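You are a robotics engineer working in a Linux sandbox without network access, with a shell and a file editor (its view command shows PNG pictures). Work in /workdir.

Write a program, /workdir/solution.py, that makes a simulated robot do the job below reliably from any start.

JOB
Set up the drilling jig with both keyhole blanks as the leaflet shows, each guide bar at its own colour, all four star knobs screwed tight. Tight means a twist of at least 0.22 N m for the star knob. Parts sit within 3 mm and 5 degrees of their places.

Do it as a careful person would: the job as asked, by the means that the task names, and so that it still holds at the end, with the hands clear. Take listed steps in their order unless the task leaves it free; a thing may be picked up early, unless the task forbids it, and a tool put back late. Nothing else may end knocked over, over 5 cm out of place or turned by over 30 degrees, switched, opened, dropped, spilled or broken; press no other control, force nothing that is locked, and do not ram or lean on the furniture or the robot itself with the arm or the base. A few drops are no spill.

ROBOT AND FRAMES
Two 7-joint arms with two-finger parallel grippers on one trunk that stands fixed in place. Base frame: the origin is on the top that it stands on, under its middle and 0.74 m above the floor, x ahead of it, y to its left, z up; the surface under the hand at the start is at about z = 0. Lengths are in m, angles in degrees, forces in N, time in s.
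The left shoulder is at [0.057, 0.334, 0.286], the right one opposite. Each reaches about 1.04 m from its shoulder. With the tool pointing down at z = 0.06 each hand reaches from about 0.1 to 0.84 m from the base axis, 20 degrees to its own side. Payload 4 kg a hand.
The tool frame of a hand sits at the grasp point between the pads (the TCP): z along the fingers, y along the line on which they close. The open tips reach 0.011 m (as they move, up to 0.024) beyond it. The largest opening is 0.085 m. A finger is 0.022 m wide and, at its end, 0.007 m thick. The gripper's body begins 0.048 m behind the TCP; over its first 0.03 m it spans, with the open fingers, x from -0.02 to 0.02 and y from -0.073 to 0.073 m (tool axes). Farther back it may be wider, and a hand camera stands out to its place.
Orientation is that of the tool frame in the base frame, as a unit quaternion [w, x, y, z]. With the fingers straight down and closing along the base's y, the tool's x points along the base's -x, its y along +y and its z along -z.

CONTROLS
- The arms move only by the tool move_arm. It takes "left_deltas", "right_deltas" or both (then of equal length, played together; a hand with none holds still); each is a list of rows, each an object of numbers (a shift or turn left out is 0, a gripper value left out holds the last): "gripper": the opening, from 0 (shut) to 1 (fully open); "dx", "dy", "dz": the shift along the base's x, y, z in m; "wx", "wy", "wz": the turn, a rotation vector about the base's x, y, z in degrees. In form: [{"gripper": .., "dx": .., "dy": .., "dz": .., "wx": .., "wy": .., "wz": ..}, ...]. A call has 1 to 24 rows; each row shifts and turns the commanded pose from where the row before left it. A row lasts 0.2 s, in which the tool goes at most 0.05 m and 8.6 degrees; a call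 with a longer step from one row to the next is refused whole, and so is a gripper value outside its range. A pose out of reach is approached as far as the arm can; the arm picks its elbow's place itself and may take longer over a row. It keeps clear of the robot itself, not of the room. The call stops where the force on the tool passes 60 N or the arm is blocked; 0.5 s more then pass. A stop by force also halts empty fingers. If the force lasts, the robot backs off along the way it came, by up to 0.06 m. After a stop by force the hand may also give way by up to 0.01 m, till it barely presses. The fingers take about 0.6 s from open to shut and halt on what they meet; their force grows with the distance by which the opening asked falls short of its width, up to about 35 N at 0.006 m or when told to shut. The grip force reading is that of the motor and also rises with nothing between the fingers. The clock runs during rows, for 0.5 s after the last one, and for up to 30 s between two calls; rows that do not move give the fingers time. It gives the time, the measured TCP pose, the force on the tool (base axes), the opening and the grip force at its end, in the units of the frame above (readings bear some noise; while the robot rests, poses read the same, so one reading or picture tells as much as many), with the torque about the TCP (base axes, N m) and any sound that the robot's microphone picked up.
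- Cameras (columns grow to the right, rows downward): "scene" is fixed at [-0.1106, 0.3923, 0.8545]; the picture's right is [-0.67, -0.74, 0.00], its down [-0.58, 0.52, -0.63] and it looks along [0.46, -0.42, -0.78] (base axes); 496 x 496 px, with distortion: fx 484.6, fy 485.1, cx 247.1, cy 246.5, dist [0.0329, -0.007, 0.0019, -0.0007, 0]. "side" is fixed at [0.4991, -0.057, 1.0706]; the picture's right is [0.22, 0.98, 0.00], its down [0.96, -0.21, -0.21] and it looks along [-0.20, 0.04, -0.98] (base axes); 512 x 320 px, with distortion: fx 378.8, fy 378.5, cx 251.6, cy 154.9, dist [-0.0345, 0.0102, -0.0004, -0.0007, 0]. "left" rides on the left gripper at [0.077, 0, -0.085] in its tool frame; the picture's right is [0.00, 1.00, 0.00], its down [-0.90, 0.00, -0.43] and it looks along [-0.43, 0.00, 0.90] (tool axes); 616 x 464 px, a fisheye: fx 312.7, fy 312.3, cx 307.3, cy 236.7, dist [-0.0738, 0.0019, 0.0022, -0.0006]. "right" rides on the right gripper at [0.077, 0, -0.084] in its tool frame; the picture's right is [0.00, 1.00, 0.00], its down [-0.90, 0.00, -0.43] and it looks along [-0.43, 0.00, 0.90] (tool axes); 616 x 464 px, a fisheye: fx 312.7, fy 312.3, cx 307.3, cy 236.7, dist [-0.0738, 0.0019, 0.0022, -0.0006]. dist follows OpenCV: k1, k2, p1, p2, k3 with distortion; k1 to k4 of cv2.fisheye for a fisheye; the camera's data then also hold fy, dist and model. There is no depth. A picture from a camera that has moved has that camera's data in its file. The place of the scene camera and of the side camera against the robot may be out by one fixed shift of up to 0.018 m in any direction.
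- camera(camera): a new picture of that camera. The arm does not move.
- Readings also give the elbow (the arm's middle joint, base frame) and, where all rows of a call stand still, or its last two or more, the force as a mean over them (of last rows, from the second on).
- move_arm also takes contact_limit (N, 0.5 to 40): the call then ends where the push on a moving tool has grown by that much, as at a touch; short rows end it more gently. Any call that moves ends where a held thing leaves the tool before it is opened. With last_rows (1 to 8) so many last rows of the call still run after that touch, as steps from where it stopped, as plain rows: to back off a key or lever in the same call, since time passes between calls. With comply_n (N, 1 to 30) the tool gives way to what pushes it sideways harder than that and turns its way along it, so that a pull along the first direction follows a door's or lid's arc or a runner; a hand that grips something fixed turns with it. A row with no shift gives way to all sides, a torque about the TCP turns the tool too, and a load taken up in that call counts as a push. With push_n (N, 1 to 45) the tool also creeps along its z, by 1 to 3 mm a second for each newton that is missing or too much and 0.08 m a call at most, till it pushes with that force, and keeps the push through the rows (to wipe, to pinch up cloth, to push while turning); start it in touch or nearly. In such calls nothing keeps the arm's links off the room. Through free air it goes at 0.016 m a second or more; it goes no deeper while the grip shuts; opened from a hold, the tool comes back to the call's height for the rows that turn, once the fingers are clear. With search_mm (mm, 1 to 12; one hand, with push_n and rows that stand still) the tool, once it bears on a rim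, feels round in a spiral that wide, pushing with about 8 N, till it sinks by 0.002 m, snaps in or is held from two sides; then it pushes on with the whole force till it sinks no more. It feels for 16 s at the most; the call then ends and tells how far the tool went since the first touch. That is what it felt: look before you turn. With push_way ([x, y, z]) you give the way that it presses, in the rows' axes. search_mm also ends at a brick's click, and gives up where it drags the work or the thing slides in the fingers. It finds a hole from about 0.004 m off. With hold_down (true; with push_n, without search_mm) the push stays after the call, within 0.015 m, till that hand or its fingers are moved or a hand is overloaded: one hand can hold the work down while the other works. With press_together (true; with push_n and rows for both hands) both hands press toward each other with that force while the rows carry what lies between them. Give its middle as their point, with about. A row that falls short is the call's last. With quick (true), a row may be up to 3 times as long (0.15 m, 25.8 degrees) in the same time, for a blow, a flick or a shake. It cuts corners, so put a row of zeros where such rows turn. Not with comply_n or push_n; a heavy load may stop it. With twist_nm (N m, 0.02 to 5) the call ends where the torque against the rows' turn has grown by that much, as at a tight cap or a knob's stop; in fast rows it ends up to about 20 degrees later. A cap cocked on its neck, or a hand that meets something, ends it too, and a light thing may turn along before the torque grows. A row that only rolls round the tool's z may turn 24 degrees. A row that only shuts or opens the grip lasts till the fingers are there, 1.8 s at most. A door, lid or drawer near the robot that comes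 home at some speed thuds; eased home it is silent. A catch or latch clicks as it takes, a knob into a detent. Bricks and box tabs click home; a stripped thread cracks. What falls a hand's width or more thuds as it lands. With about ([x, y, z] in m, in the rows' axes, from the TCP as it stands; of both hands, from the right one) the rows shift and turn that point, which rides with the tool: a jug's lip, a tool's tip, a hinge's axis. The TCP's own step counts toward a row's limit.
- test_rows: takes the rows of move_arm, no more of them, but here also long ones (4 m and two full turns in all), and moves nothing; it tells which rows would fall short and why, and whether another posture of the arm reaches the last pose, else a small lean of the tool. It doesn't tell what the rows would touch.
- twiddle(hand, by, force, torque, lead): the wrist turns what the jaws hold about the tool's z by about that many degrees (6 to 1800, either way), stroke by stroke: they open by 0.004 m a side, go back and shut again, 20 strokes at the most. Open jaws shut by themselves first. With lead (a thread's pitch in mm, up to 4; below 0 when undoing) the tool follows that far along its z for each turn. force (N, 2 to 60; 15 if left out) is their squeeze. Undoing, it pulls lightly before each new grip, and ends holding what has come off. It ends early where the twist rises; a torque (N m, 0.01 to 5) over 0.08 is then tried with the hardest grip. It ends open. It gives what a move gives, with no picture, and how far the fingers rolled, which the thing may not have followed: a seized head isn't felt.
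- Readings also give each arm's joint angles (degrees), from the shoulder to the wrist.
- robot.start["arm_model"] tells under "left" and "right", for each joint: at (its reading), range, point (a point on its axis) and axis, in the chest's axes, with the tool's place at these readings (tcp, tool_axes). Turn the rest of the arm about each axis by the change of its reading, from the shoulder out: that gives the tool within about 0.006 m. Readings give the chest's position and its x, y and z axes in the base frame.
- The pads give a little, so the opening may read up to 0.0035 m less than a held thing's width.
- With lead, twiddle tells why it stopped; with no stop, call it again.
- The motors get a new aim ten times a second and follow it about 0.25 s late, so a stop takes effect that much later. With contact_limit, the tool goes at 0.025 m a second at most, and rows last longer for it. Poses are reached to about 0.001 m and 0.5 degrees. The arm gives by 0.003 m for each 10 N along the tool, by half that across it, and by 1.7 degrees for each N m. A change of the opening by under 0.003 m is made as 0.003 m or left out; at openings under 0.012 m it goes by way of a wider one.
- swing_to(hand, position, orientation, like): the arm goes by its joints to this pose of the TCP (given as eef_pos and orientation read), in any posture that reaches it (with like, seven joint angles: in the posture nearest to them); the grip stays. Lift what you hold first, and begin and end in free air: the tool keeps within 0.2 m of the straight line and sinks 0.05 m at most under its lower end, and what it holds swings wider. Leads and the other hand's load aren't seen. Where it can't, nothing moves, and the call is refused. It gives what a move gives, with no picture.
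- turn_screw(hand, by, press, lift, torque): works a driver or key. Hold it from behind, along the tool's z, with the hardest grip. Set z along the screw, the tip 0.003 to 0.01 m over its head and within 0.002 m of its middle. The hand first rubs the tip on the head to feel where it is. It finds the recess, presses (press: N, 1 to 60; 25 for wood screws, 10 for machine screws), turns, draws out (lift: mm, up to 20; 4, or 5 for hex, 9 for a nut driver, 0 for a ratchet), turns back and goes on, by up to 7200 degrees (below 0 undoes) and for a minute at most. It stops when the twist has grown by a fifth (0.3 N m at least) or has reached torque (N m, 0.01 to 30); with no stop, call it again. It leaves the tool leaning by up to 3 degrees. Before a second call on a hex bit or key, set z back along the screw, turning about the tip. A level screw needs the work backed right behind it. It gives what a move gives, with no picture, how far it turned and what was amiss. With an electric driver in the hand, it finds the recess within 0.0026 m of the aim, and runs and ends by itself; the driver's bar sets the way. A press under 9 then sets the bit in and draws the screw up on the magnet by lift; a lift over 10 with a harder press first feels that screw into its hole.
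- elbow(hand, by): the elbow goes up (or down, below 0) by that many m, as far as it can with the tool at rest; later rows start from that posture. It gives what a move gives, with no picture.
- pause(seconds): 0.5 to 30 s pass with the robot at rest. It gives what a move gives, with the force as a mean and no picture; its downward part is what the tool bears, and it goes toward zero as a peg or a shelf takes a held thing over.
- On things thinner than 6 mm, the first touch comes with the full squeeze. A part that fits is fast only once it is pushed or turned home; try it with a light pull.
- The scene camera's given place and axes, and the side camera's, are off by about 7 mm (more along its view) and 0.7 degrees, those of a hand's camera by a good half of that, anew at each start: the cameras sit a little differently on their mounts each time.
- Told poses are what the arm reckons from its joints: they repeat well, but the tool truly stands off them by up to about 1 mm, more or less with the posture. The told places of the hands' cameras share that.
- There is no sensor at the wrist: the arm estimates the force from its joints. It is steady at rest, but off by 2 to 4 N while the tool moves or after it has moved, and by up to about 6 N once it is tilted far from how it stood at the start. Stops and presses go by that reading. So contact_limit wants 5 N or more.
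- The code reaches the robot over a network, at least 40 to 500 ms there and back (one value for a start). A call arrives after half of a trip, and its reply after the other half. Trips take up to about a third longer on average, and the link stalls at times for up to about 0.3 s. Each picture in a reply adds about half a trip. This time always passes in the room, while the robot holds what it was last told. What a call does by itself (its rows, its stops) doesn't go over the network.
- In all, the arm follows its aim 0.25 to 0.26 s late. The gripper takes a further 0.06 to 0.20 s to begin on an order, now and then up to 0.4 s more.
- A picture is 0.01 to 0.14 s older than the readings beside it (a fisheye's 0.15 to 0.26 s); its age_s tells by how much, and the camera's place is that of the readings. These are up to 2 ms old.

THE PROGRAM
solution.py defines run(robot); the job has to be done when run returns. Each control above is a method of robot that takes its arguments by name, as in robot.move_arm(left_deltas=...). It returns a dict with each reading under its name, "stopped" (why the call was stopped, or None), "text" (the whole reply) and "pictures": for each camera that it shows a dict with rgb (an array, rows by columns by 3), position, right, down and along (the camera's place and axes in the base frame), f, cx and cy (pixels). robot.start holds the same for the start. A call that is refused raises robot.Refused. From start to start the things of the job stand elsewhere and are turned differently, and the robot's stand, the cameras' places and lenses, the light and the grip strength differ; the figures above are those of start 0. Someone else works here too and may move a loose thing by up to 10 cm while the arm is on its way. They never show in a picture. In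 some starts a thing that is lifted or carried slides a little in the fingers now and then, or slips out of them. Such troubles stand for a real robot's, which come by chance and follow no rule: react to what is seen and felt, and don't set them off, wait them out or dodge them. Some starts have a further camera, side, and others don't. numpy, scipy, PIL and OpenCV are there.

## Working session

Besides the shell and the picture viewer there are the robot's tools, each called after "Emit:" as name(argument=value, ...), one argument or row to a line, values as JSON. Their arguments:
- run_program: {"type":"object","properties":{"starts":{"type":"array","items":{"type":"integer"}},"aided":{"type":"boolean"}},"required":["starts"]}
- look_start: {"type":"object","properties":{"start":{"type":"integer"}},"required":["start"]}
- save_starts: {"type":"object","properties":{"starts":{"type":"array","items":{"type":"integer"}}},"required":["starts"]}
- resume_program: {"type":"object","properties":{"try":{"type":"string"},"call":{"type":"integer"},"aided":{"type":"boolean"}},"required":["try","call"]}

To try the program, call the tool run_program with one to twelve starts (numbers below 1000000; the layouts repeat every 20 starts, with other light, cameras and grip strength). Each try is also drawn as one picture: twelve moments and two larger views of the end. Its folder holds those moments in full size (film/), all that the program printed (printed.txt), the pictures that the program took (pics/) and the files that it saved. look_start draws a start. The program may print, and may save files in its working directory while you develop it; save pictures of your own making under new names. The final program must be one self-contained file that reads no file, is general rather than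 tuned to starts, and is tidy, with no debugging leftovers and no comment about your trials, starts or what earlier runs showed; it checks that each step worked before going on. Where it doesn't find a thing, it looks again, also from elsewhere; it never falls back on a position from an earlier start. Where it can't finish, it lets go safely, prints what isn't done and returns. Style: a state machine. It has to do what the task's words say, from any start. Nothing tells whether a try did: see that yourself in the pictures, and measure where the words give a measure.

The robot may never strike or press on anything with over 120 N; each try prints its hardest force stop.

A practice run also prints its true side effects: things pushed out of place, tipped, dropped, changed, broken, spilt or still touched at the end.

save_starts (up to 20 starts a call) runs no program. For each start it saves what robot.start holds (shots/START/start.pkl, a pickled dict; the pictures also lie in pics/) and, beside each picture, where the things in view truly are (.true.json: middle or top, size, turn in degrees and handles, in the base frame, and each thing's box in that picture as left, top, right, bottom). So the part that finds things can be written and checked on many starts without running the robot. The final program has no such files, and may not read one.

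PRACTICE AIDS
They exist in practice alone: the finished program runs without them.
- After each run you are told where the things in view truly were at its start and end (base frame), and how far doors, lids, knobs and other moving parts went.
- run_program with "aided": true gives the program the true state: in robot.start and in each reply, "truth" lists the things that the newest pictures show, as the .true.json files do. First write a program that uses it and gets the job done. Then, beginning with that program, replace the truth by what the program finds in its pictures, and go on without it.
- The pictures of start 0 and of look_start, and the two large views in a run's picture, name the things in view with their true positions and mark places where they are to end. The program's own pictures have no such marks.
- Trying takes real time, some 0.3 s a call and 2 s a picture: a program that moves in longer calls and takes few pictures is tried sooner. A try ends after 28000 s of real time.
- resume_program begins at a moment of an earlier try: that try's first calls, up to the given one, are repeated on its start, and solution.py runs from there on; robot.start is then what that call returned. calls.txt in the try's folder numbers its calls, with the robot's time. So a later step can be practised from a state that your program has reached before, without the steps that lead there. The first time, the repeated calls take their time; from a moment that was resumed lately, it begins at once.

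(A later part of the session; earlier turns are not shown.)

```bash
cd /workdir; cat src/5_arm* src/6_cell*
```

```text
# ---------------------------------------------------------------- one arm

class Setback(Exception):
    """A step did not work; the state machine looks again and retries."""


Posture = namedtuple("Posture", "joints slack links")
ROW_KEYS = ("dx", "dy", "dz", "wx", "wy", "wz")


def tool_pose(position, yaw, pitch=0.0):
    """A tool that points down; pitch leans its wrist toward the side of its camera."""
    return shift(*position) @ turn(z=yaw) @ turn(y=-pitch) @ POINTING_DOWN


def between(A, B, step):
    """Poses from A (left out) to B, one for each row."""
    way, spin = B[:3, 3] - A[:3, 3], rotation_between(A, B)
    count = int(np.ceil(max(1, np.linalg.norm(way) / step, np.linalg.norm(spin) / (7 * DEG))))
    return [pose(A[:3, 3] + t * way, (turn(*(t * spin)) @ A)[:3, :3]) for t in np.arange(1, count + 1) / count]


def angle_about(axis, a, b):
    return np.arctan2(axis @ np.cross(a, b), a @ b)


class Arm:
    """Moves one hand, and keeps track of the pose that it was last told."""

    def __init__(self, robot, readings, name):
        self.robot, self.readings, self.name = robot, readings, name
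        model = robot.start["arm_model"][name]
        chest = pose(robot.start["chest position"], np.array(robot.start["chest axes"]).T)
        points = apply(chest, model["point"] + [model["tcp"]])
        self.hinges = list(zip(points, np.array(model["axis"]) @ chest[:3, :3].T, np.array(model["at"]) * DEG))
        self.tool = chest @ pose(model["tcp"], Rotation.from_matrix(np.array(model["tool_axes"]).T).as_matrix())
        self.shoulder = np.r_[points[0, :2], points[1, 2]]
        self.upper, self.fore, self.last = np.linalg.norm(np.diff(points[1::2], axis=0), axis=1)
        self.sense = -np.sign(model["axis"][0][2])
        self.aim, self.doubt = self.T, 0.0
        self.mount, self.grey = np.eye(4), np.zeros(3)
        self.plate = None       # the plate's pose as this arm reckons it
        self.calibrated = self.parked = False

    @property
    def T(self):
        w, *xyz = self.readings[self.name + "_orientation"]
        return pose(self.readings[self.name + "_eef_pos"], Rotation.from_quat(xyz + [w]).as_matrix())

    @property
    def opening(self):
        return self.readings[self.name + "_opening"]

    @property
    def joints(self):
        return np.array(self.readings[self.name + "_joint angles"]) * DEG

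    @property
    def force(self):
        return np.array(self.readings[self.name + "_wrist_force"])

    def bearing(self, T):
        wrist = T[:3, 3] - self.last * T[:3, 2] - self.shoulder
        return np.arctan2(wrist[1], wrist[0])

    def posture(self, T):
        """The joint angles for a tool pose with the elbow up, the reach to spare, and the elbow and wrist."""
        wrist = T[:3, 3] - self.last * T[:3, 2]
        way = wrist - self.shoulder
        span = np.linalg.norm(way)
        slack = min(span - 0.262, self.upper + self.fore - 0.008 - span, np.hypot(*way[:2]) - 0.1)
        lift = np.arccos(np.clip((span ** 2 + self.upper ** 2 - self.fore ** 2) / (2 * span * self.upper), -1, 1))
        hinge = unit(np.cross(UP, way))
        upper = (turn(*(-lift * hinge))[:3, :3]) @ way / span
        elbow = self.shoulder + self.upper * upper
        fore = unit(wrist - elbow)
        bend = unit(np.cross(fore, T[:3, 2]))
        bend *= np.sign(bend @ hinge + 1e-9)
        joints = np.array([-self.sense * self.bearing(T), angle_about(hinge, UP, upper), 0,
                           angle_about(hinge, upper, fore), self.sense * angle_about(fore, hinge, bend),
                           angle_about(bend, fore, T[:3, 2]), self.sense * angle_about(T[:3, 2], bend, -T[:3, 1])])
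        return Posture(joints, min(slack, (112 * DEG - abs(joints[5])) * 0.3), (elbow, wrist))

    def forward(self, joints):
        """The tool's pose, and the elbow and wrist, at these joint angles."""
        T, points = np.eye(4), []
        for (point, axis, zero), angle in zip(self.hinges, joints):
            points.append(apply(T, point))
            T = T @ shift(*point) @ turn(*((angle - zero) * axis)) @ shift(*-point)
        return T @ self.tool, (points[3], points[5])

    def spine(self, links):
        """Points along the middle of the upper arm and the forearm."""
        elbow, wrist = links
        return np.vstack([np.linspace(self.shoulder, elbow, 7)[2:], np.linspace(elbow, wrist, 7)[1:]])

    def call(self, control, **arguments):
        try:
            reply = getattr(self.robot, control)(**arguments)
        except self.robot.Refused as refusal:
            raise Setback(f"{control} was refused: {refusal}") from None
        self.readings.update({key: value for key, value in reply.items() if key != "pictures"})
        return reply

    def rows(self, poses):
        steps = zip([self.aim] + poses, poses)
        return [dict(zip(ROW_KEYS, map(float, np.r_[B[:3, 3] - A[:3, 3], rotation_between(A, B) / DEG])))
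                for A, B in steps]

    def forget_aim(self):
        self.aim, self.doubt = self.T, 10.0

    def follow(self, poses, free=True, opening=None, **options):
        """Run through the poses, one row each; gives why the arm stopped, or None.

        After a free move the reading scatters about the aim, so it refines what is known of the aim.
        """
        while poses:
            part, poses = poses[:24], poses[24:]
            rows = self.rows(part)
            if opening is not None:
                rows[0]["gripper"] = float(np.clip(opening / FULL_OPENING, 0, 1))
            stopped = self.call("move_arm", **{self.name + "_deltas": rows}, **options)["stopped"]
            if stopped or "push_n" in options or "comply_n" in options:
                self.forget_aim()
                return stopped
            self.aim = part[-1]
        if free:
            gain = (self.doubt + 0.05) / (self.doubt + 1.05)
            self.aim = pose(self.aim[:3, 3] + gain * (self.T - self.aim)[:3, 3],
                            (turn(*gain * rotation_between(self.aim, self.T)) @ self.aim)[:3, :3])
            self.doubt = gain
        return None

    def move(self, goal, step=0.025, **options):
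        return self.follow(between(self.aim, goal, step), **options)

    def glide(self, goal, step=0.025, **options):
        """A straight move on which nothing should be met."""
        stopped = self.move(goal, step, **options)
        if stopped:
            raise Setback("stopped on the way: " + stopped)

    def grip(self, opening):
        self.follow([self.aim], free=False, opening=opening)

    def swing(self, goal, joints):
        x, y, z, w = Rotation.from_matrix(goal[:3, :3]).as_quat()
        stopped = self.call("swing_to", hand=self.name, position=goal[:3, 3].tolist(), orientation=[w, x, y, z],
                            like=(joints / DEG).tolist())["stopped"]
        self.forget_aim()
        if stopped:
            raise Setback("stopped on the way: " + stopped)

    def press(self, force, **options):
        """Push straight down until the hand sinks no further."""
        self.follow([self.aim] * (2 if options else 10), push_n=force, push_way=[0, 0, -1], **options)

    def lower(self, z, limit):
        """Go straight down to height z; gives whether something was met before that."""
        return bool(self.move(shift(z=min(z - self.aim[2, 3], -MM)) @ self.aim, 4 * MM, contact_limit=limit))

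    def rise(self, by, **options):
        """Go straight up; after a push the aim lies deeper than the hand, so a second move may be needed."""
        goal = shift(z=by) @ self.aim
        for _ in range(2):
            self.glide(goal, 0.01, **options)
            if abs((self.T - goal)[2, 3]) < 3 * MM:
                break

    def solids(self):
        elbow, wrist = self.forward(self.joints)[1]
        return [rod(self.shoulder, elbow, 0.05), rod(elbow, wrist, 0.05)] + placed(HAND_BODY, self.T)


# ---------------------------------------------------------------- both arms among the obstacles

BODY_POINTS = np.vstack([box.skin(20 * MM) for box in HAND_BODY])
LOW_THINGS = 0.032      # loose parts and their holders are all lower than this
IMPOSSIBLE = 100.0      # a cost that rules a choice out


@lru_cache(maxsize=64)
def finger_points(opening, pitch):
    return np.vstack([box.skin(pitch) for box in finger_boxes(opening)])


def distances(points, boxes, most):
    """The least distance from the points to each box that may lie within `most` of them."""
    middle = (points.min(axis=0) + points.max(axis=0))[None] / 2
    radius = np.linalg.norm(points - middle, axis=1).max()
    return [box.distance(points).min() for box in boxes if box.distance(middle)[0] < radius + most]


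def clearance(points, boxes, most=0.03):
    return min([most] + distances(points, boxes, most))


def penalty(room, wanted, needed):
    """A cost that rises as the room shrinks below what is wanted, and is impossible below what is needed."""
    return 4 * max(0.0, 1 - room / wanted) ** 2 + (IMPOSSIBLE + 1e4 * (needed - room) if room < needed else 0)


Way = namedtuple("Way", "corners postures")     # from one end of a route: straight moves, then swings


class Router:
    """Finds a clear way for one hand: straight up, by swings of the joints, and straight down."""

    def __init__(self, cell, arm, goal, load, opening):
        self.cell, self.arm, self.ends = cell, arm, (arm.aim, goal)
        self.boxes = cell.obstacles() + cell.other(arm).solids()
        self.cloud = np.vstack([BODY_POINTS] + [box.skin(8 * MM) for box in load]
                               + [finger_points(round(width, 3), 12 * MM) for width in (arm.opening, opening)])
        self.end_rooms = [clearance(apply(T, self.cloud), self.boxes) for T in self.ends]
        self.slack = min(0.0, arm.posture(arm.aim).slack - 0.005)
        self.link_room = min(0.005, cell.link_room(arm, arm.forward(arm.joints)[1]) - 0.005)
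        self.hang = -min(apply(pose(rotation=T[:3, :3]), self.cloud)[:, 2].min() for T in self.ends)
        self.height = self.hang + max(box.T[2, 3] + box.half[2] for box in cell.jig) + 0.022 + 0.03 * (cell.failed_flights % 4)

    def clear(self, T):
        """Whether the hand has room at T; near the ends it needs no more than it has there."""
        needed = min([0.012] + [room - 2 * MM + 0.1 * np.linalg.norm((T - end)[:3, 3])
                                for end, room in zip(self.ends, self.end_rooms)])
        return clearance(apply(T, self.cloud), self.boxes) >= needed

    def can_glide(self, corners):
        poses = [T for A, B in zip(corners, corners[1:]) if not np.allclose(A, B) for T in between(A, B, 0.015)]
        return all(posture.slack >= self.slack and abs(posture.joints[6]) < 173 * DEG and self.clear(T)
                   for T, posture in zip(poses, map(self.arm.posture, poses)))

    @staticmethod
    def sweep(a, b):
        """About how far the hand goes between two postures."""
        return (np.abs(b - a) * [0.6, 0.6, 0.4, 0.5, 0.3, 0.3, 0.12]).max()

    def can_swing(self, a, b):
        return all(apply(T, self.cloud)[:, 2].min() >= LOW_THINGS + 0.025 and self.clear(T)
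                   and self.cell.link_room(self.arm, links) >= self.link_room
                   for T, links in map(self.arm.forward, np.linspace(a, b, int(self.sweep(a, b) / 0.015) + 2)[1:-1]))

    def way_up(self, side, attempt):
        arm, T = self.arm, self.ends[side]
        aside = shift(*self.cell.random.normal(0, 0.04, 2)) @ T if attempt > 3 else T
        top = shift(z=max(0.0, self.height + [0, 0.04, 0.1, 0.17][attempt % 4] - T[2, 3])) @ aside
        joints = arm.posture(top).joints
        if side == 0:
            joints = arm.joints + wrap(joints - arm.posture(T).joints)
        return Way([T, aside, top], [joints]) if self.can_glide([T, aside, top]) else None

    def way_to(self, joints, ways):
        near = sorted(ways, key=lambda way: self.sweep(way.postures[-1], joints))[:3]
        return next((Way(way.corners, way.postures + [joints]) for way in near if self.can_swing(way.postures[-1], joints)), None)

    def stopover(self):
        """A random clear posture somewhere between the ends."""
        arm, uniform = self.arm, self.cell.random.uniform
        low, high = np.sort([arm.bearing(T) for T in self.ends]) + np.array([-15, 15]) * DEG
        place = apply(planar(*arm.shoulder[:2], uniform(low, high)), [uniform(0.12, 0.55), 0, self.height + uniform(0, 0.3)])
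        T = tool_pose(place, uniform(0, 2 * np.pi))
        joints, slack, _ = arm.posture(T)
        return joints if slack > 0 and max(abs(joints[0]), abs(joints[6])) < 168 * DEG and self.clear(T) else None

    def route(self, tries):
        """The straight moves out, the postures to swing through and the straight moves in; None if there is no way."""
        start, goal = self.ends
        near = apart(start, goal) < 0.03 and np.linalg.norm(rotation_between(start, goal)) < 20 * DEG
        if near and min(start[2, 3], goal[2, 3]) - self.hang > LOW_THINGS + 0.01 and self.can_glide(self.ends):
            return [], [], [goal]
        trees = [], []
        for attempt in range(tries):
            stopover = self.stopover() if attempt > 3 and attempt % 5 else None
            for side in (0, 1):
                if stopover is not None:
                    way = self.way_to(stopover, trees[side])
                else:
                    way = self.way_up(side, attempt) if attempt < 4 or attempt % 5 == 0 else None
                if way:
                    trees[side].append(way)
                    if other := self.way_to(way.postures[-1], trees[1 - side]):
                        out, into = (other, way) if side else (way, other)
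                        return out.corners, out.postures + into.postures[::-1], into.corners[::-1]
        return None


class Cell:
    """Chooses poses and paths for the hands; one works while the other is parked."""

    def __init__(self, robot):
        self.robot, self.readings = robot, dict(robot.start)
        self.arms = [Arm(robot, self.readings, name) for name in ("left", "right")]
        self.arm = None
        self.plate = np.eye(4)
        self.leaflets = []
        self.jig = PLATE.solids + STUD_SOLIDS       # in the plate's frame; grows as parts go on
        self.pins = []                              # the pins that still stand in their block
        self.failed_grips = []                      # tool poses at which taking a part didn't work
        self.failed_flights = 0                     # in a row; each makes the next go higher
        self.random = np.random.default_rng(0)

    def other(self, arm):
        return self.arms[arm is self.arms[0]]

    def furniture(self):
        bases = [cylinder(52, (0, 350)).at(shift(*arm.shoulder[:2])) for arm in self.arms]
        return TRUNK + bases + self.leaflets

    def obstacles(self):
        unknown = [] if self.leaflets else [ANY_LEAFLET]
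        return self.furniture() + placed(self.jig + [WALL] + FAR_ENDS + unknown, self.plate) + self.pins

    def link_room(self, arm, links):
        return clearance(arm.spine(links), TRUNK + [WALL.at(self.plate)] + self.leaflets, 0.1) - 0.05

    def reach_cost(self, arm, T):
        """How awkward the pose is for this arm: reach, wrist range, and its links near the trunk or the wall."""
        joints, slack, links = arm.posture(T)
        return (penalty(slack, 0.04, 0.0) + penalty(np.pi - abs(joints[6]), 40 * DEG, 12 * DEG)
                + penalty(abs(joints[5]), 20 * DEG, 0.0) + penalty(self.link_room(arm, links), 0.03, 0.005))

    def body_cost(self, T, boxes, wanted=0.015):
        return penalty(clearance(apply(T, BODY_POINTS), boxes, wanted), wanted, 4 * MM)

    def air_cost(self, T):
        """How near to anything the open hand would be at T."""
        boxes, fingers = self.obstacles(), apply(T, finger_points(FULL_OPENING, 12 * MM))
        return self.body_cost(T, boxes, 0.03) + penalty(clearance(fingers, boxes), 0.03, 0.01)

    def change_cost(self, arm, T):
        """The bother of getting there: waking a parked arm, and turning the wrist."""
        return 1.5 * (arm is not self.arm) + 0.25 * abs(arm.posture(T).joints[6] - arm.joints[6])

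    # ------------------------------------------------------------ paths

    def fly(self, arm, goal, load=(), opening=None, tries=150):
        """Take the hand, with the boxes it holds (tool frame), through free air to the goal."""
        route = Router(self, arm, goal, load, arm.opening if opening is None else opening).route(tries)
        if route is None:
            raise Setback("no clear path")
        out, postures, into = route
        self.failed_flights += 1
        for T in out:
            if not np.allclose(T, arm.aim, atol=MM):
                arm.glide(T)
        hops = [joints for a, b in zip(postures, postures[1:]) if a is not b
                for joints in np.linspace(a, b, int(np.abs(b - a)[:2].max() / (55 * DEG)) + 2)[1:]]
        for joints in hops:
            arm.swing(into[0] if joints is hops[-1] else arm.forward(joints)[0], joints)
        for A, B in zip(into, into[1:-1]):
            if not np.allclose(A, B, atol=MM) and not np.allclose(B, goal, atol=MM):
                arm.glide(B)
        arm.glide(goal, opening=opening)
        if np.linalg.norm((arm.T - goal)[:3, 3]) > 5 * MM or np.linalg.norm(rotation_between(arm.T, goal)) > 3 * DEG:
            arm.forget_aim()
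            raise Setback("the hand fell short")
        self.failed_flights = 0

    def travel(self, arm, goal, load=(), opening=None):
        self.park(self.other(arm))
        self.arm, arm.parked = arm, False
        self.fly(arm, goal, load, opening)

    def park(self, arm):
        """Swing an arm to its own side, as far round as it has plenty of room."""
        if arm.parked:
            return
        outward, places = np.sign(arm.shoulder[1] - self.other(arm).shoulder[1]), []
        for radius, z in [(0.3, 0.3), (0.22, 0.43)]:
            for bearing in np.arange(-45, 91, 15):
                place = apply(planar(*arm.shoulder[:2], outward * bearing * DEG), [radius, 0, z])
                poses = [tool_pose(place, yaw) for yaw in np.arange(0, 360, 20) * DEG]
                costs = [self.reach_cost(arm, T) + self.change_cost(arm, T) + self.air_cost(T) for T in poses]
                if np.median(costs) > 8:
                    break
                places.append((-bearing, z, poses[np.argmin(costs)]))
        for *_, T in sorted(places, key=lambda place: place[:2])[:4]:
            try:
                self.fly(arm, T)
                arm.parked = True
                return
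            except Setback as setback:
                print("parking elsewhere:", setback)
        raise Setback(f"the {arm.name} arm can't move aside")

    # ------------------------------------------------------------ looking

    def look(self):
        """A picture by the working hand, once it is at rest."""
        arm = self.arm
        arm.call("pause", seconds=0.5)
        data = arm.call("camera", camera=arm.name)["pictures"][arm.name]
        in_the_way = placed(finger_boxes(arm.opening) + [PALM], arm.T) + self.other(arm).solids()[:2]
        return Picture(data, arm.mount, arm.grey, in_the_way)

    def view(self, point, height):
        """A picture from about `height` straight above the point, by whichever hand gets there best."""
        options = []
        for yaw, (extra, back, pitch, cost) in itertools.product(
                np.arange(0, 360, 15) * DEG + self.random.uniform(0, 15 * DEG),
                [(0, 0, -12, 0), (0.04, 0, -12, 1), (0.02, 0.025, 0, 1.5), (0.05, -0.02, -25, 3), (0.09, 0.02, -8, 3),
                 (0.04, 0.08, 12, 5), (0.06, 0.13, 25, 8)]):
            T = tool_pose((0, 0, 0), yaw, pitch * DEG)
            eye = apply(planar(*point[:2], yaw), [-back, 0, height + extra])
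            T[:3, 3] = eye - T[:3, :3] @ CAMERA_AT
            options += [(cost + self.reach_cost(arm, T) + self.change_cost(arm, T), arm, T)
                        for arm in self.arms if arm.calibrated]
        chosen = []
        for arm in self.arms:
            costed = []
            for cost, _, T in sorted((option for option in options if option[1] is arm), key=lambda option: option[0]):
                if cost < IMPOSSIBLE and sum(other[0] < cost for other in costed) < 2:
                    costed.append((cost + self.air_cost(T), arm, T))
            chosen += sorted(costed, key=lambda option: option[0])[:2]
        for cost, arm, T in sorted(chosen, key=lambda option: option[0]):
            if cost < IMPOSSIBLE:
                try:
                    self.travel(arm, T, opening=FULL_OPENING)
                    return self.look()
                except Setback as setback:
                    print("looking from elsewhere:", setback)
        raise Setback("no hand can look there")

    def calibrate(self, arm):
        """Turn the wrist alone above the plate to learn how the camera sits; gives the pictures."""
        toward = unit(np.r_[(arm.shoulder - self.plate[:3, 3])[:2], 0])
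        places = [np.r_[self.plate[:2, 3], 0.19] + toward * d for d in (0, 0.03, -0.03, 0.06, -0.06, 0.09, 0.12, 0.15)]
        places = [place for place in places if arm.posture(tool_pose(place, 0)).slack > 0.03]
        if not places:
            raise Setback("the plate is out of reach")
        bearing = arm.bearing(tool_pose(places[0], 0))
        rolls = np.array([125, 0, -125]) * DEG * np.sign(arm.joints[6] + 1e-6)
        goals = [tool_pose(places[0], bearing + np.pi - arm.sense * roll) for roll in rolls]
        self.travel(arm, goals[0], opening=FULL_OPENING)
        joints, views = arm.posture(goals[0]).joints, []
        for roll, goal in zip(rolls, goals):
            arm.swing(goal, np.r_[joints[:6], roll])
            picture = self.look()
            found = measure_plate(picture, self.plate)
            if found is not None:
                views.append((picture, found))
        if len(views) < 2:
            raise Setback("the plate isn't in the pictures")
        mount, plate, error = solve_mount(views)
        note(f"{arm.name} camera: {mm(mount[:3, 3])} plate {show(plate)} {error:.2f} {len(views)}")  # DEV
        if error > 0.6:
            raise Setback("the pictures of the plate disagree")
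        middle = apply(plate, np.c_[circle(25 * MM), np.full(24, PLATE_TOP * MM)])
        arm.mount, arm.grey = mount, np.median([picture.colour_at(middle) for picture, _ in views
                                                if picture.shows(middle).any()], axis=0)
        self.plate = arm.plate = planar(*plate[:2, 3], heading(plate))
        arm.calibrated = True
        for picture, _ in views:
            picture.regrade(arm.grey)
        return [picture for picture, _ in views]
```

```bash
cd /workdir; cat src/7_grips*
```

```text
# ---------------------------------------------------------------- how parts are gripped

Grip = namedtuple("Grip", "tool width gap cost")            # tool: in the part's frame; gap: the room beside each pad
Plan = namedtuple("Plan", "cost arm grip source goal")      # source, goal: the part's pose when taken and when let go
Sighting = namedtuple("Sighting", "pose clutter neighbours")
HOVER = shift(z=0.05)
HALF_FINGER = 11 * MM
SMALL_GRIPS = {PIN: (8, 18), BUSH: (16, 10), KNOB: (30, 9.5)}       # width, and how far down the fingers go
FIRST_TURN = 150 * DEG      # a knob is turned this far before the fingers first let go of it


def pinch(place, yaw, pitch, width, depth, slide=0.0):
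    """The tool pose with the pads on both sides of `place` and their lowest corners `depth` below it."""
    T = tool_pose((0, 0, 0), yaw, pitch)
    side = 1 if pitch >= 0 else -1
    corner = T[:3, :3] @ [side * HALF_FINGER, 0, tip_reach(width)]
    lead = side * HALF_FINGER * max(0.0, 1 - abs(pitch) / (45 * DEG)) + slide
    T[:3, 3] = place - depth * UP - lead * np.array([np.cos(yaw), np.sin(yaw), 0]) - corner
    return T


def upright_grips(kind):
    """Grips from above."""
    pitches, slides, gap = (0, 10, -10, 20, -20, 30, -30), (0,), 3.5
    if kind is BLANK:       # one finger goes into the keyhole, the other on the sloping outer edge
        spots = [(-4.2, side * 25.85, side * 5 + flip, 0) for side in (1, -1) for flip in (0, 180)]
        width, depth, gap, pitches = 39.4, 5.5, 2.3, pitches[:3]
    elif kind in SMALL_GRIPS:
        spots, (width, depth) = [(0, 0, 0, 0)], SMALL_GRIPS[kind]
        slides = (0,) if kind is PIN else (0, 4, -4, 7, -7)
    else:
        spots = [(0, side * y, yaw, (y / 30) ** 2) for y in (0, 22, 28, 40, 55) for side in (1, -1) for yaw in (90, -90)]
        width, depth = np.ptp(kind.outline[:, 0]), 8.0
    return [Grip(pinch(np.array([x * MM, y * MM, kind.height]), yaw * DEG, pitch * DEG, width * MM, depth * MM, slide * MM),
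                 width * MM, gap * MM, cost + abs(pitch) / 7 + abs(slide) / 3)
            for (x, y, yaw, cost), pitch, slide in itertools.product(spots, pitches, slides)]


def toppled_grips(kind, how):
    """Grips on a small part that isn't upright; the leaning ones let the hand give it a quarter turn."""
    rest, width = RESTS[kind][how], SMALL_GRIPS[kind][0] * MM
    if kind is KNOB and how == LYING:       # on its side it stands on two lobes and is gripped on two others
        width = 32.6 * MM
    axis = apply(rest, np.outer(kind.height - np.arange(0, HEADS[kind][1], 0.5) * MM, UP))
    place, grips = axis.mean(axis=0), []
    for yaw, pitch, slide in itertools.product((0, 180), (0, 16, -16, 23, -23, 30, -30, 35, -45, -55), range(-10, 11, 2)):
        T = pinch(place, yaw * DEG, pitch * DEG, width, min(place[2] - 1.4 * MM, 9 * MM), slide * MM)
        across, _, along = apply(inverse(T), axis).T
        covered = 0.5 * MM * (np.minimum(tip_reach(width) - along, HALF_FINGER - np.abs(across)) > MM).sum()
        if covered >= 4.5 * MM:
            grips.append(Grip(inverse(rest) @ T, width, 4 * MM, abs(pitch) / 20 + abs(slide) / 10 + penalty(covered, 0.012, 0)))
    return grips


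def twins(kind, T, period):
    """The poses in which the part looks as it does at T, when it may be turned by `period` about its axis."""
    ends = [T, T @ RESTS[PIN][UPSIDE_DOWN]] if kind is PIN else [T]
    return [end @ turn(z=yaw) for end in ends for yaw in np.arange(0, 2 * np.pi - 1e-6, period or 15 * DEG)]


def holds_on(kind, T):
    """The ways to take the part at T, as (its pose, a grip)."""
    how = attitude(T)
    if kind not in RESTS:
        return [(T, grip) for grip in upright_grips(kind)]
    sources = [twin for twin in twins(kind, T, 2 * np.pi if how == LYING else kind.period) if attitude(twin) == how]
    return list(itertools.product(sources, upright_grips(kind) if how == UPRIGHT else toppled_grips(kind, how)))


def stance_cost(cell, arm, T, opening, boxes, clutter):
    """How cramped the hand is when it grips or lets go at T."""
    def terms():
        yield IMPOSSIBLE * (T[2, 2] > -0.25)
        fingers, body = apply(T, finger_points(round(opening, 4), 3 * MM)), apply(T, BODY_POINTS)
        yield penalty(fingers[:, 2].min(), 2 * MM, MM) + penalty(body[:, 2].min(), 15 * MM, 8 * MM)
        yield cell.reach_cost(arm, T)
        if clutter:
            yield sum(penalty(gap, 7 * MM, 0.5 * MM) for gap in clutter.distances(fingers))
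            yield penalty(min(clutter.distances(body)), 15 * MM, 4 * MM)
        yield sum(penalty(gap, 7 * MM, 0.5 * MM) for gap in distances(fingers, boxes, 0.01))
        yield cell.body_cost(T, boxes) + penalty(body[:, 2].min() - LOW_THINGS * (clutter is None), 15 * MM, 4 * MM)
        yield cell.body_cost(HOVER @ T, boxes) + IMPOSSIBLE * (cell.reach_cost(arm, HOVER @ T) >= IMPOSSIBLE)

    for cost in itertools.accumulate(terms()):
        if cost >= IMPOSSIBLE:
            break
    return cost


def best_plan(cell, sighting, holds, goals, clutter=None, screwing=False, short=0.0):
    """The cheapest arm, hold and goal, or None.

    `clutter` is what stands round the goals; the hand needs room only down to `short` above them.
    """
    boxes, known = cell.obstacles(), {}
    best = Plan(IMPOSSIBLE, None, None, None, None)

    def setting_cost(arm, grip, goal, roll):
        T = shift(z=short) @ goal @ grip.tool
        key = (arm.name, *np.round(T[:3].ravel(), 3))
        if key not in known:
            cost = stance_cost(cell, arm, T, grip.width + 5 * MM, boxes, clutter)
            known[key] = cost, arm.posture(T).joints[6] if cost < IMPOSSIBLE else 0.0
        cost, new_roll = known[key]
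        return cost + 0.15 * abs(new_roll - roll) + screwing * 2 * abs(new_roll + arm.sense * FIRST_TURN / 2)

    picks = [(grip.cost + cell.change_cost(arm, source @ grip.tool), arm, source, grip)
             for arm in cell.arms if arm.calibrated for source, grip in holds]
    for cost, arm, source, grip in sorted(picks, key=lambda pick: pick[0]):
        if cost >= best.cost:
            break
        T = source @ grip.tool
        cost += stance_cost(cell, arm, T, grip.width + 2 * grip.gap, boxes + sighting.neighbours, sighting.clutter)
        cost += 4 * sum(np.allclose(T, failed, atol=0.1) and apart(T, failed) < 5 * MM for failed in cell.failed_grips)
        if cost < best.cost:
            roll = arm.posture(T).joints[6]
            for goal in goals:
                total = cost + setting_cost(arm, grip, goal, roll)
                if total < best.cost:
                    best = Plan(total, arm, grip, source, goal)
    return best if best.arm else None


def seating_plan(cell, kind, sighting, seat):
    """A plan that takes the part straight to its seat, or None."""
    holds = holds_on(kind, sighting.pose)
    if kind is KNOB:        # it must be turned about the tool's own axis
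        holds = [(source, grip) for source, grip in holds if attitude(source) == UPRIGHT and grip.cost == 0]
        return best_plan(cell, sighting, holds, twins(kind, seat, 0), screwing=True)
    short = 4 * MM if attitude(sighting.pose) == LYING else 0.0     # the fingertips push it the rest of the way
    return best_plan(cell, sighting, holds, twins(kind, seat, kind.period), short=short)


def touching_plan(cell, place):
    """The best arm, and its tool's pose, for putting the shut fingertips on a place given in the plate's frame."""
    boxes, options = cell.obstacles(), []
    for arm, yaw, pitch in itertools.product(cell.arms, np.arange(0, 360, 30) * DEG, np.array([0, 8, -8, 18, -18]) * DEG):
        T = tool_pose((0, 0, 0), heading(arm.aim) + yaw, pitch)
        T[:3, 3] = apply(arm.plate, place) - T[:3, :3] @ [np.sign(pitch) * HALF_FINGER, 0, tip_reach(0.0)]
        options.append((abs(pitch) / (4 * DEG) + cell.change_cost(arm, T) + (yaw > 0), arm, T))
    best = IMPOSSIBLE, None, None
    for cost, arm, T in sorted(options, key=lambda option: option[0]):
        if cost < best[0]:
            best = min(best, (cost + stance_cost(cell, arm, T, 0.0, boxes, None), arm, T), key=lambda option: option[0])
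    if best[1] is None:
        raise Setback("no hand can feel for the part")
    return best[1:]


def free_spots(cell, kind, seat, floor):
    """Places on the bare table with room for the part and the hand, the handiest first."""
    area, radius = WORK_AREA.at(cell.plate), np.linalg.norm(kind.outline, axis=1).max() * MM
    ranked, spots = [], []
    for place in floor.grid.points(0.0)[::10, ::10].reshape(-1, 1, 3):
        room = floor.distances(place)[0] - radius
        if room > 0.03 and area.distance(place)[0] < -0.05:
            hand = tool_pose(place[0] + 0.04 * UP, 0)
            slack = min(arm.posture(hand).slack for arm in cell.arms)
            ranked.append((-30 * min(room, 0.08) - 10 * min(slack, 0.05) + 5 * apart(hand, seat), pose(place[0])))
    for _, T in sorted(ranked, key=lambda spot: spot[0]):
        if len(spots) < 5 and all(apart(T, other) > 0.05 for other in spots):
            spots.append(T)
    return spots


def relay_plan(cell, kind, sighting, seat, floor):
    """A plan that sets the part down on free table, more nearly upright if need be, from where it can go on."""
    rests = RESTS.get(kind, [np.eye(4)])

    def poses_at(spot, how):
        return [spot @ turn(z=yaw) @ rests[how] for yaw in np.arange(0, 360, 30) * DEG]

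    def goes_on(spot, T):
        there = Sighting(T, floor, [])
        return seating_plan(cell, kind, there, seat) or (
            attitude(T) != UPRIGHT and best_plan(cell, there, holds_on(kind, T), poses_at(spot, attitude(T) - 1), floor))

    now, spots = attitude(sighting.pose), free_spots(cell, kind, seat, floor)
    for how, spot in itertools.product(range(max(now - 1, UPRIGHT), now + 1), spots):
        goals = poses_at(spot, how)
        while plan := best_plan(cell, sighting, holds_on(kind, sighting.pose), goals, floor):
            if goes_on(spot, plan.goal):
                return plan
            goals = [T for T in goals if np.linalg.norm(rotation_between(T, plan.goal)) > 40 * DEG]
    return None
```

```bash
cd /workdir; cat src/8_job*
```

```text
# ---------------------------------------------------------------- the job

# seat: the part's final pose in the plate's frame.  entry: how far above it the part first meets the jig.
# caught: below this height it is guided and needs no more searching.
Step = namedtuple("Step", "kind seat entry caught")


def steps(kind, places, z, entry, caught):
    return [Step(kind, shift(x * MM, y * MM, z * MM), entry * MM, caught * MM) for x, y in places]


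LAYER, BAR_TOP, BUSH_SINK = 9.7, 57.0, 9.5
PIN_TOP = PLATE_TOP - PIN_SINK + PIN.height / MM
LEAFLET_STEPS = (
    steps(PIN, PIN_HOLES, PLATE_TOP - PIN_SINK, PIN_SINK, 8)
    + steps(STRIP, [(x, 0) for x in ROW.values()], PLATE_TOP, STUD_TOP - PLATE_TOP, 3)
    + [step for z in PLATE_TOP + LAYER * np.array([1, 2]) for step in steps(BLANK, [(1.0, 0)], z, PIN_TOP - z, 2)]
    + [step for colour, x in ROW.items() for step in steps(BARS[colour], [(x, 0)], BAR_TOP - 29, STUD_TOP - BAR_TOP + 29, 3)]
    + steps(BUSH, [(x, side * BUSH_Y[colour]) for colour, x in ROW.items() for side in (1, -1)],
            BAR_TOP - BUSH_SINK, BUSH_SINK, 6)
    + steps(KNOB, STUDS, BAR_TOP, STUD_TOP - BAR_TOP, 9))

SURVEY_PLACES = [(x, y) for y in (0.33, 0.1, -0.15, -0.4) for x in (-0.15, 0.15)]
IN_HAND = np.array([2 * MM, 0.4 * MM, 1 * MM, 0.005, 0.02, 0.005])      # how freely a held thing is fitted, tool axes
PLATE_PLAY = np.array([0.8 * MM, 0.8 * MM, 0.4 * MM, 0.001, 0.001, 0.004])
PUSH_FITS = 25, 45      # N, for pins and bushes
THREAD_PITCH = 1.25     # mm
TIGHT = 0.45            # N m, twice what the job asks for
MOST_SETBACKS = 10      # for one part


class State(Enum):
    CALIBRATE = auto()
    SURVEY = auto()
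    NEXT_STEP = auto()
    FIND = auto()
    PLAN = auto()
    MAKE_ROOM = auto()
    PICK = auto()
    LINE_UP = auto()
    SEAT = auto()
    SCREW = auto()
    SET_DOWN = auto()
    LET_GO = auto()
    CHECK = auto()
    RECOVER = auto()
    FINISH = auto()
    STOPPED = auto()


class Job:
    """The state machine: each state is a method that gives the next state."""

    def __init__(self, robot):
        self.robot, self.cell = robot, Cell(robot)
        self.todo = list(LEAFLET_STEPS)
        self.album, self.leads = [], {}
        self.sighting = self.plan_made = self.block = None
        self.held = None        # the pose of the part in the tool's frame
        self.home = None        # the tool's pose with that part seated
        self.relaying = False   # the part is on its way to the table, not to the jig
        self.setbacks = self.surveys = 0

    def run(self, state=State.CALIBRATE):
        while state is not State.STOPPED:
            try:
                state = getattr(self, state.name.lower())()
            except Setback as setback:
                print(f"{state.name}: {setback}")
                state = State.STOPPED if state is State.FINISH else State.RECOVER
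            checkpoint(self, state)  # DEV

    @property
    def step(self):
        return self.todo[0]

    @property
    def arm(self):
        return self.cell.arm

    def screens(self):
        """What hides the table, or shows colours that are not those of loose parts."""
        return self.cell.furniture() + placed(self.cell.jig, self.cell.plate)

    # ------------------------------------------------------------ getting to know the table

    def calibrate(self):
        cell, grid = self.cell, Grid((0.3, 0), 0.8, 4 * MM)
        found = [hit for data in self.robot.start["pictures"].values() for hit in spot_plate(Picture(data), grid)]
        if not found:
            raise Setback("the plate isn't in sight")
        cell.plate = max(found, key=lambda hit: hit[0])[1]
        for arm in cell.arms:
            self.album += cell.calibrate(arm)
        return State.SURVEY

    def lookouts(self, near):
        """Places from above which the table can be seen, the nearest first; they differ in each survey."""
        places = [np.r_[place + self.cell.random.normal(0, 0.04 * min(self.surveys, 2), 2), 0] for place in SURVEY_PLACES]
        return sorted(apply(self.cell.plate, places), key=lambda place: np.linalg.norm(place - near))

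    def survey(self):
        """Look over the whole table from high up."""
        cell = self.cell
        if self.surveys:
            self.album = []
        for place in self.lookouts(self.arm.shoulder):
            try:
                self.album.append(cell.view(place, 0.38))
            except Setback as setback:
                print("survey:", setback)
        cell.leaflets = cell.leaflets or find_leaflets(self.album, cell.plate, cell.furniture())
        self.leads, self.surveys = {}, self.surveys + 1
        return State.FIND if self.surveys > 1 else State.NEXT_STEP

    def leads_to(self, kind):
        """Places where the survey shows something like this kind, the likeliest first."""
        if kind not in self.leads:
            level = RACK_TOP * MM if kind is BLANK else 0.0
            hits = [hit for picture in self.album
                    for hit in spot(kind, picture, Grid(picture.eye, 0.3, 2.5 * MM), level, self.screens(), 0.45)]
            hits = [hit for hit in hits if WORK_AREA.at(self.cell.plate).distance(hit[1][None, :3, 3])[0] < 0]
            spacing = 0.02 if kind in RESTS else 0.035
            ranked = sorted(((score + 0.02 * sum(apart(T, other) < spacing for _, other in hits)
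                              - max(0.0, apart(T, self.cell.plate) - 0.4), T) for score, T in hits),
                            key=lambda hit: -hit[0])
            kept = []
            for _, T in ranked:
                if all(apart(T, other) > spacing for other in kept):
                    kept.append(T)
            self.leads[kind] = [T[:3, 3] for T in kept[:7]]
        return self.leads[kind]

    # ------------------------------------------------------------ one part

    def next_step(self):
        self.setbacks, self.cell.failed_grips = 0, []
        if not self.todo:
            return State.FINISH
        note(f"== {len(LEAFLET_STEPS) - len(self.todo)} {self.step.kind.name} call {self.robot.n}")  # DEV
        return State.FIND

    def find(self):
        """Look closely at the likeliest place for the next part."""
        kind, cell = self.step.kind, self.cell
        sought = PIN_BLOCK if kind is PIN else kind
        leads = self.leads_to(sought)
        if not leads:
            self.setbacks += 3
            if self.setbacks > MOST_SETBACKS:
                raise Setback(f"no {kind.name} is to be found")
            return State.SURVEY
        place = leads.pop(0)
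        picture = cell.view(place, 0.2 if sought.period < 2 else 0.23)
        poses = examine(sought, picture, place, self.screens())
        if not poses:
            return State.FIND
        T = poses[0]
        middle = apply(T, [0, 0, sought.height / 2])
        leads[:] = [middle] + [lead for lead in leads if apart(pose(lead), T) > 0.02]
        if apart(pose(middle), pose(place)) > 0.035:
            return State.FIND
        if kind is PIN:
            pins = find_pins(picture, T)
            if not pins:
                leads.pop(0)
                return State.FIND
            self.block, T = T, pins[0]
            cell.pins = [box.at(other) for other in pins[1:] for box in PIN.solids]
        knobs = [box.at(other) for other in examine(KNOB, picture, middle, self.screens())
                 if kind is not KNOB or apart(other, T) > 0.01 for box in KNOB.solids]
        self.sighting = Sighting(T, clutter_round(picture, middle, self.screens() + placed(kind.solids, T)), knobs)
        return State.PLAN

    def plan(self):
        self.plan_made = seating_plan(self.cell, self.step.kind, self.sighting, self.cell.plate @ self.step.seat)
        self.relaying = self.plan_made is None
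        return State.MAKE_ROOM if self.relaying else State.PICK

    def make_room(self):
        """No hand can take the part straight to its seat: find free table on which to put it for a better grip."""
        kind, seat = self.step.kind, self.cell.plate @ self.step.seat
        self.setbacks += 1
        for place in self.lookouts(apply(self.cell.plate, [0, -0.2, 0]))[:4]:
            floor = not_bare(self.cell.view(place, 0.38), self.screens())
            self.plan_made = relay_plan(self.cell, kind, self.sighting, seat, floor)
            if self.plan_made:
                return State.PICK
        raise Setback(f"no hand can take the {kind.name} from where it is")

    def pick(self):
        """Measure the part again from just above, go down round it, shut the fingers and lift it."""
        kind, cell, (_, arm, grip, T, _) = self.step.kind, self.cell, self.plan_made
        p = self.plan_made; note(f"   plan {arm.name} cost {p.cost:.1f} grip {show(grip.tool @ POINTING_DOWN)}" + f" relay to {show(p.goal)}" * self.relaying)  # DEV
        cell.failed_grips.append(T @ grip.tool)
        cell.travel(arm, HOVER @ T @ grip.tool, opening=grip.width + 2 * grip.gap)
        picture = cell.look()
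        if attitude(T) != UPRIGHT:
            rest = RESTS[kind][attitude(T)]
            fit = silhouette_fit(kind, picture, (T @ inverse(rest))[:3, 3], rest)
        elif kind is PIN:
            fit = measure(PIN_BLOCK, picture, self.block, 3 * MM, cell.pins + placed(PIN.solids, T))
            fit = Fit(fit.pose @ inverse(self.block) @ T, fit.score, fit.count)
        else:
            fit = measure(kind, picture, T, 4 * MM, self.screens())
        note(f"   again {show(inverse(T) @ fit.pose)} {fit.score:.2f} {fit.count}")  # DEV
        spin = rotation_between(T, fit.pose)[2]
        if fit.score < 0.5 or apart(fit.pose, T) > 4 * MM or abs(spin) > 15 * DEG:
            raise Setback(f"the {kind.name} isn't where it was")
        T = pose(np.r_[fit.pose[:2, 3], T[2, 3]], (turn(z=spin) @ T)[:3, :3])
        arm.glide(shift(z=0.035) @ T @ grip.tool)
        if arm.move(T @ grip.tool, 5 * MM, contact_limit=7) and (arm.T - T @ grip.tool)[2, 3] > 1.5 * MM:
            raise Setback("the fingers met something")
        tool = arm.T
        arm.grip(0.0)
        note(f"   gripped {arm.opening * 1e3:.1f} off {show(inverse(T @ grip.tool) @ tool)}")  # DEV
        if not self.holding():
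            raise Setback(f"the fingers didn't close on the {kind.name}")
        slip = inverse(tool) @ T @ grip.tool        # the pads put right all but what lies in their plane
        self.held = shift(slip[0, 3], 0, slip[2, 3]) @ turn(y=rotation_between(np.eye(4), slip)[1]) @ inverse(grip.tool)
        self.plan_made = self.plan_made._replace(source=T)
        if kind is not PIN:
            self.leads[kind].pop(0)
        arm.rise(0.03)
        return State.SET_DOWN if self.relaying else State.LINE_UP

    def holding(self):
        return -4.5 * MM < self.arm.opening - self.plan_made.grip.width < 2.5 * MM

    def load(self):
        return placed(self.step.kind.solids, self.held)

    def line_up(self):
        """Carry the part over its seat, and measure it and the plate in one picture."""
        (kind, _, entry, _), arm, cell = self.step, self.arm, self.cell
        seat = inverse(cell.plate) @ self.plan_made.goal
        cell.travel(arm, shift(z=entry + 0.015) @ arm.plate @ seat @ inverse(self.held), self.load())
        picture, T = cell.look(), arm.T @ self.held
        plate = picture.fit(PLATE.edges, arm.plate, PLATE_PLAY, (4, 3, 2), placed(cell.jig[1:], arm.plate) + placed(kind.solids, T))
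        part = picture.fit(kind.edges, T, IN_HAND, (6, 4, 2), frame=arm.T)
        note(f"   at seat {mm((plate.pose @ seat - arm.plate @ seat)[:3, 3])} {plate.score:.2f} {plate.count}; held {show(inverse(arm.T) @ part.pose @ inverse(self.held))} {part.score:.2f} {part.count} open {arm.opening * 1e3:.1f} call {self.robot.n}")  # DEV
        if kind.period > 2 and part.score > 0.5:
            self.held = inverse(arm.T) @ part.pose
        seen = plate.pose if plate.score > 0.8 else arm.plate
        self.home = planar(*seen[:2, 3], heading(seen)) @ seat @ inverse(self.held)
        return State.SEAT

    def height(self):
        return self.arm.T[2, 3] - self.home[2, 3]

    def seat(self):
        """Lower the part; wherever it is held up, feel round for the way on."""
        (kind, _, entry, caught), arm = self.step, self.arm
        arm.glide(shift(z=entry + 4 * MM) @ self.home)
        for searches in range(4):
            arm.lower(self.home[2, 3] - 3 * MM, 8)
            note(f"   down {show(arm.T @ inverse(self.home)).split(']')[1]}] {mm((arm.T - self.home)[:3, 3])} F {arm.force}")  # DEV
            if self.height() < caught or not self.holding() or searches == 3:
                break
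            arm.press(12, search_mm=4)
            note(f"   searched {show(arm.T @ inverse(self.home)).split(']')[1]}] {mm((arm.T - self.home)[:3, 3])} F {arm.force}")  # DEV
        if self.height() >= caught or not self.holding():
            raise Setback(f"the {kind.name} doesn't go home")
        return State.SCREW if kind is KNOB else State.LET_GO

    def screw(self):
        """Start the thread, try it with a light pull, then screw the knob down."""
        arm = self.arm
        arm.follow([arm.aim @ turn(z=angle) for angle in np.linspace(0, FIRST_TURN, 11)[1:]], push_n=6)
        start = arm.aim
        note(f"   turned {mm((arm.T - self.home)[:3, 3])} q7 {arm.joints[6] / DEG:.0f}")  # DEV
        pulled = arm.move(shift(z=8 * MM) @ start, MM, contact_limit=12)
        note(f"   pulled {mm((arm.T - self.home)[:3, 3])} {bool(pulled)}")  # DEV
        if not pulled:
            raise Setback("the thread hasn't caught")
        self.held = None
        for _ in range(6):
            reply = arm.call("twiddle", hand=arm.name, by=1800, force=25, torque=TIGHT, lead=THREAD_PITCH)
            arm.forget_aim()
            note(f"   twiddle {mm((arm.T - self.home)[:3, 3])} {reply['fingers rolled']} {reply['stopped']}")  # DEV
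            if reply["stopped"]:
                break
        if "torque asked for" not in str(reply["stopped"]):
            raise Setback(f"the knob isn't tight: {reply['stopped']}")
        return State.LET_GO

    def set_down(self):
        arm, T = self.arm, self.plan_made.goal @ inverse(self.held)
        self.cell.travel(arm, shift(z=0.035) @ T, self.load())
        arm.lower(T[2, 3] - 8 * MM, 6)
        note(f"   set down {mm((arm.T - T)[:3, 3])}")  # DEV
        if self.step.kind is not PIN:
            self.leads_to(self.step.kind).insert(0, self.plan_made.goal[:3, 3])
        return State.LET_GO

    def let_go(self):
        arm = self.arm
        arm.grip(max(arm.opening, self.plan_made.grip.width + 5 * MM))
        self.held = None
        arm.rise(0.035 if self.step.kind in RESTS else 0.05)
        return State.FIND if self.relaying else State.CHECK

    def check(self):
        """Small parts are felt for, large ones looked at."""
        (kind, seat, *_), cell = self.step, self.cell
        if kind in RESTS:
            seated = -2.5 * MM < self.feel_top() < 1.8 * MM
        else:
            seated = self.shows_seated(cell.look()) or self.shows_seated(cell.view(apply(cell.plate, seat[:3, 3]), 0.24))
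        if not seated:
            raise Setback(f"the {kind.name} isn't in its place")
        cell.jig, cell.pins = cell.jig + placed(kind.solids, seat), cell.pins if kind is PIN else []
        self.todo.pop(0)
        return State.NEXT_STEP

    def shows_seated(self, picture):
        kind, T = self.step.kind, self.arm.plate @ self.step.seat
        fit = measure(kind, picture, T, 3 * MM, placed(STUD_SOLIDS, self.arm.plate))
        note(f"   check {show(inverse(T) @ fit.pose)} {fit.score:.2f} {fit.count}")  # DEV
        return fit.score > 0.5 and np.linalg.norm((fit.pose - T)[:3, 3]) < 3.5 * MM

    def feel_top(self):
        """Put the shut fingertips on the part and press it home if need be; gives how much too high it stands."""
        kind, seat, *_ = self.step
        arm, T = touching_plan(self.cell, apply(seat, kind.height * UP))
        self.cell.travel(arm, shift(z=0.017) @ T, opening=0.0)
        met = arm.lower(T[2, 3] - 4 * MM, 6)
        for force in PUSH_FITS if met and kind is not KNOB else ():
            if (arm.T - T)[2, 3] > MM:
                note(f"   high {(arm.T - T)[2, 3] * 1e3:.1f}")  # DEV
                arm.press(force)
        above = (arm.T - T)[2, 3]
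        note(f"   felt {above * 1e3:.1f} {met}")  # DEV
        arm.rise(0.025)
        return above

    # ------------------------------------------------------------ trouble and the end

    def recover(self):
        """Get the hand clear, then go on from what it holds, or look for the part again."""
        arm, self.setbacks = self.arm, self.setbacks + 1
        note(f"   recover call {self.robot.n} at {show(arm.T @ POINTING_DOWN)} open {arm.opening * 1e3:.1f}")  # DEV
        if self.setbacks > MOST_SETBACKS or arm is None:
            return State.FINISH
        arm.forget_aim()
        lost = self.held is not None and not self.holding()
        if lost:
            print(f"the {self.step.kind.name} has left the fingers")
            place, self.held = (arm.T @ self.held)[:3, 3], None
            if self.step.kind is not PIN:
                self.leads_to(self.step.kind).insert(0, place * [1, 1, 0])
        if self.held is None and self.plan_made and arm.opening < self.plan_made.grip.width + 5 * MM:
            arm.grip(max(arm.opening + 5 * MM, self.plan_made.grip.width + 5 * MM))
        if arm.T[2, 3] < 0.14:
            arm.move(HOVER @ arm.aim, 0.01, contact_limit=30)
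        if lost: self.cell.look(); self.cell.view(place, 0.25)  # DEV
        if not self.surveys:
            return State.CALIBRATE
        if self.held is None:
            return State.FIND
        if self.relaying or self.setbacks % 3 == 0:
            self.relaying, self.plan_made = True, self.plan_made._replace(goal=self.plan_made.source)
            return State.SET_DOWN
        return State.LINE_UP

    def finish(self):
        if self.todo:
            print("Not done:", ", ".join(step.kind.name for step in self.todo))
        for arm in self.cell.arms:
            self.cell.park(arm)
        return State.STOPPED


def run(robot):
    Job(robot).run()
```

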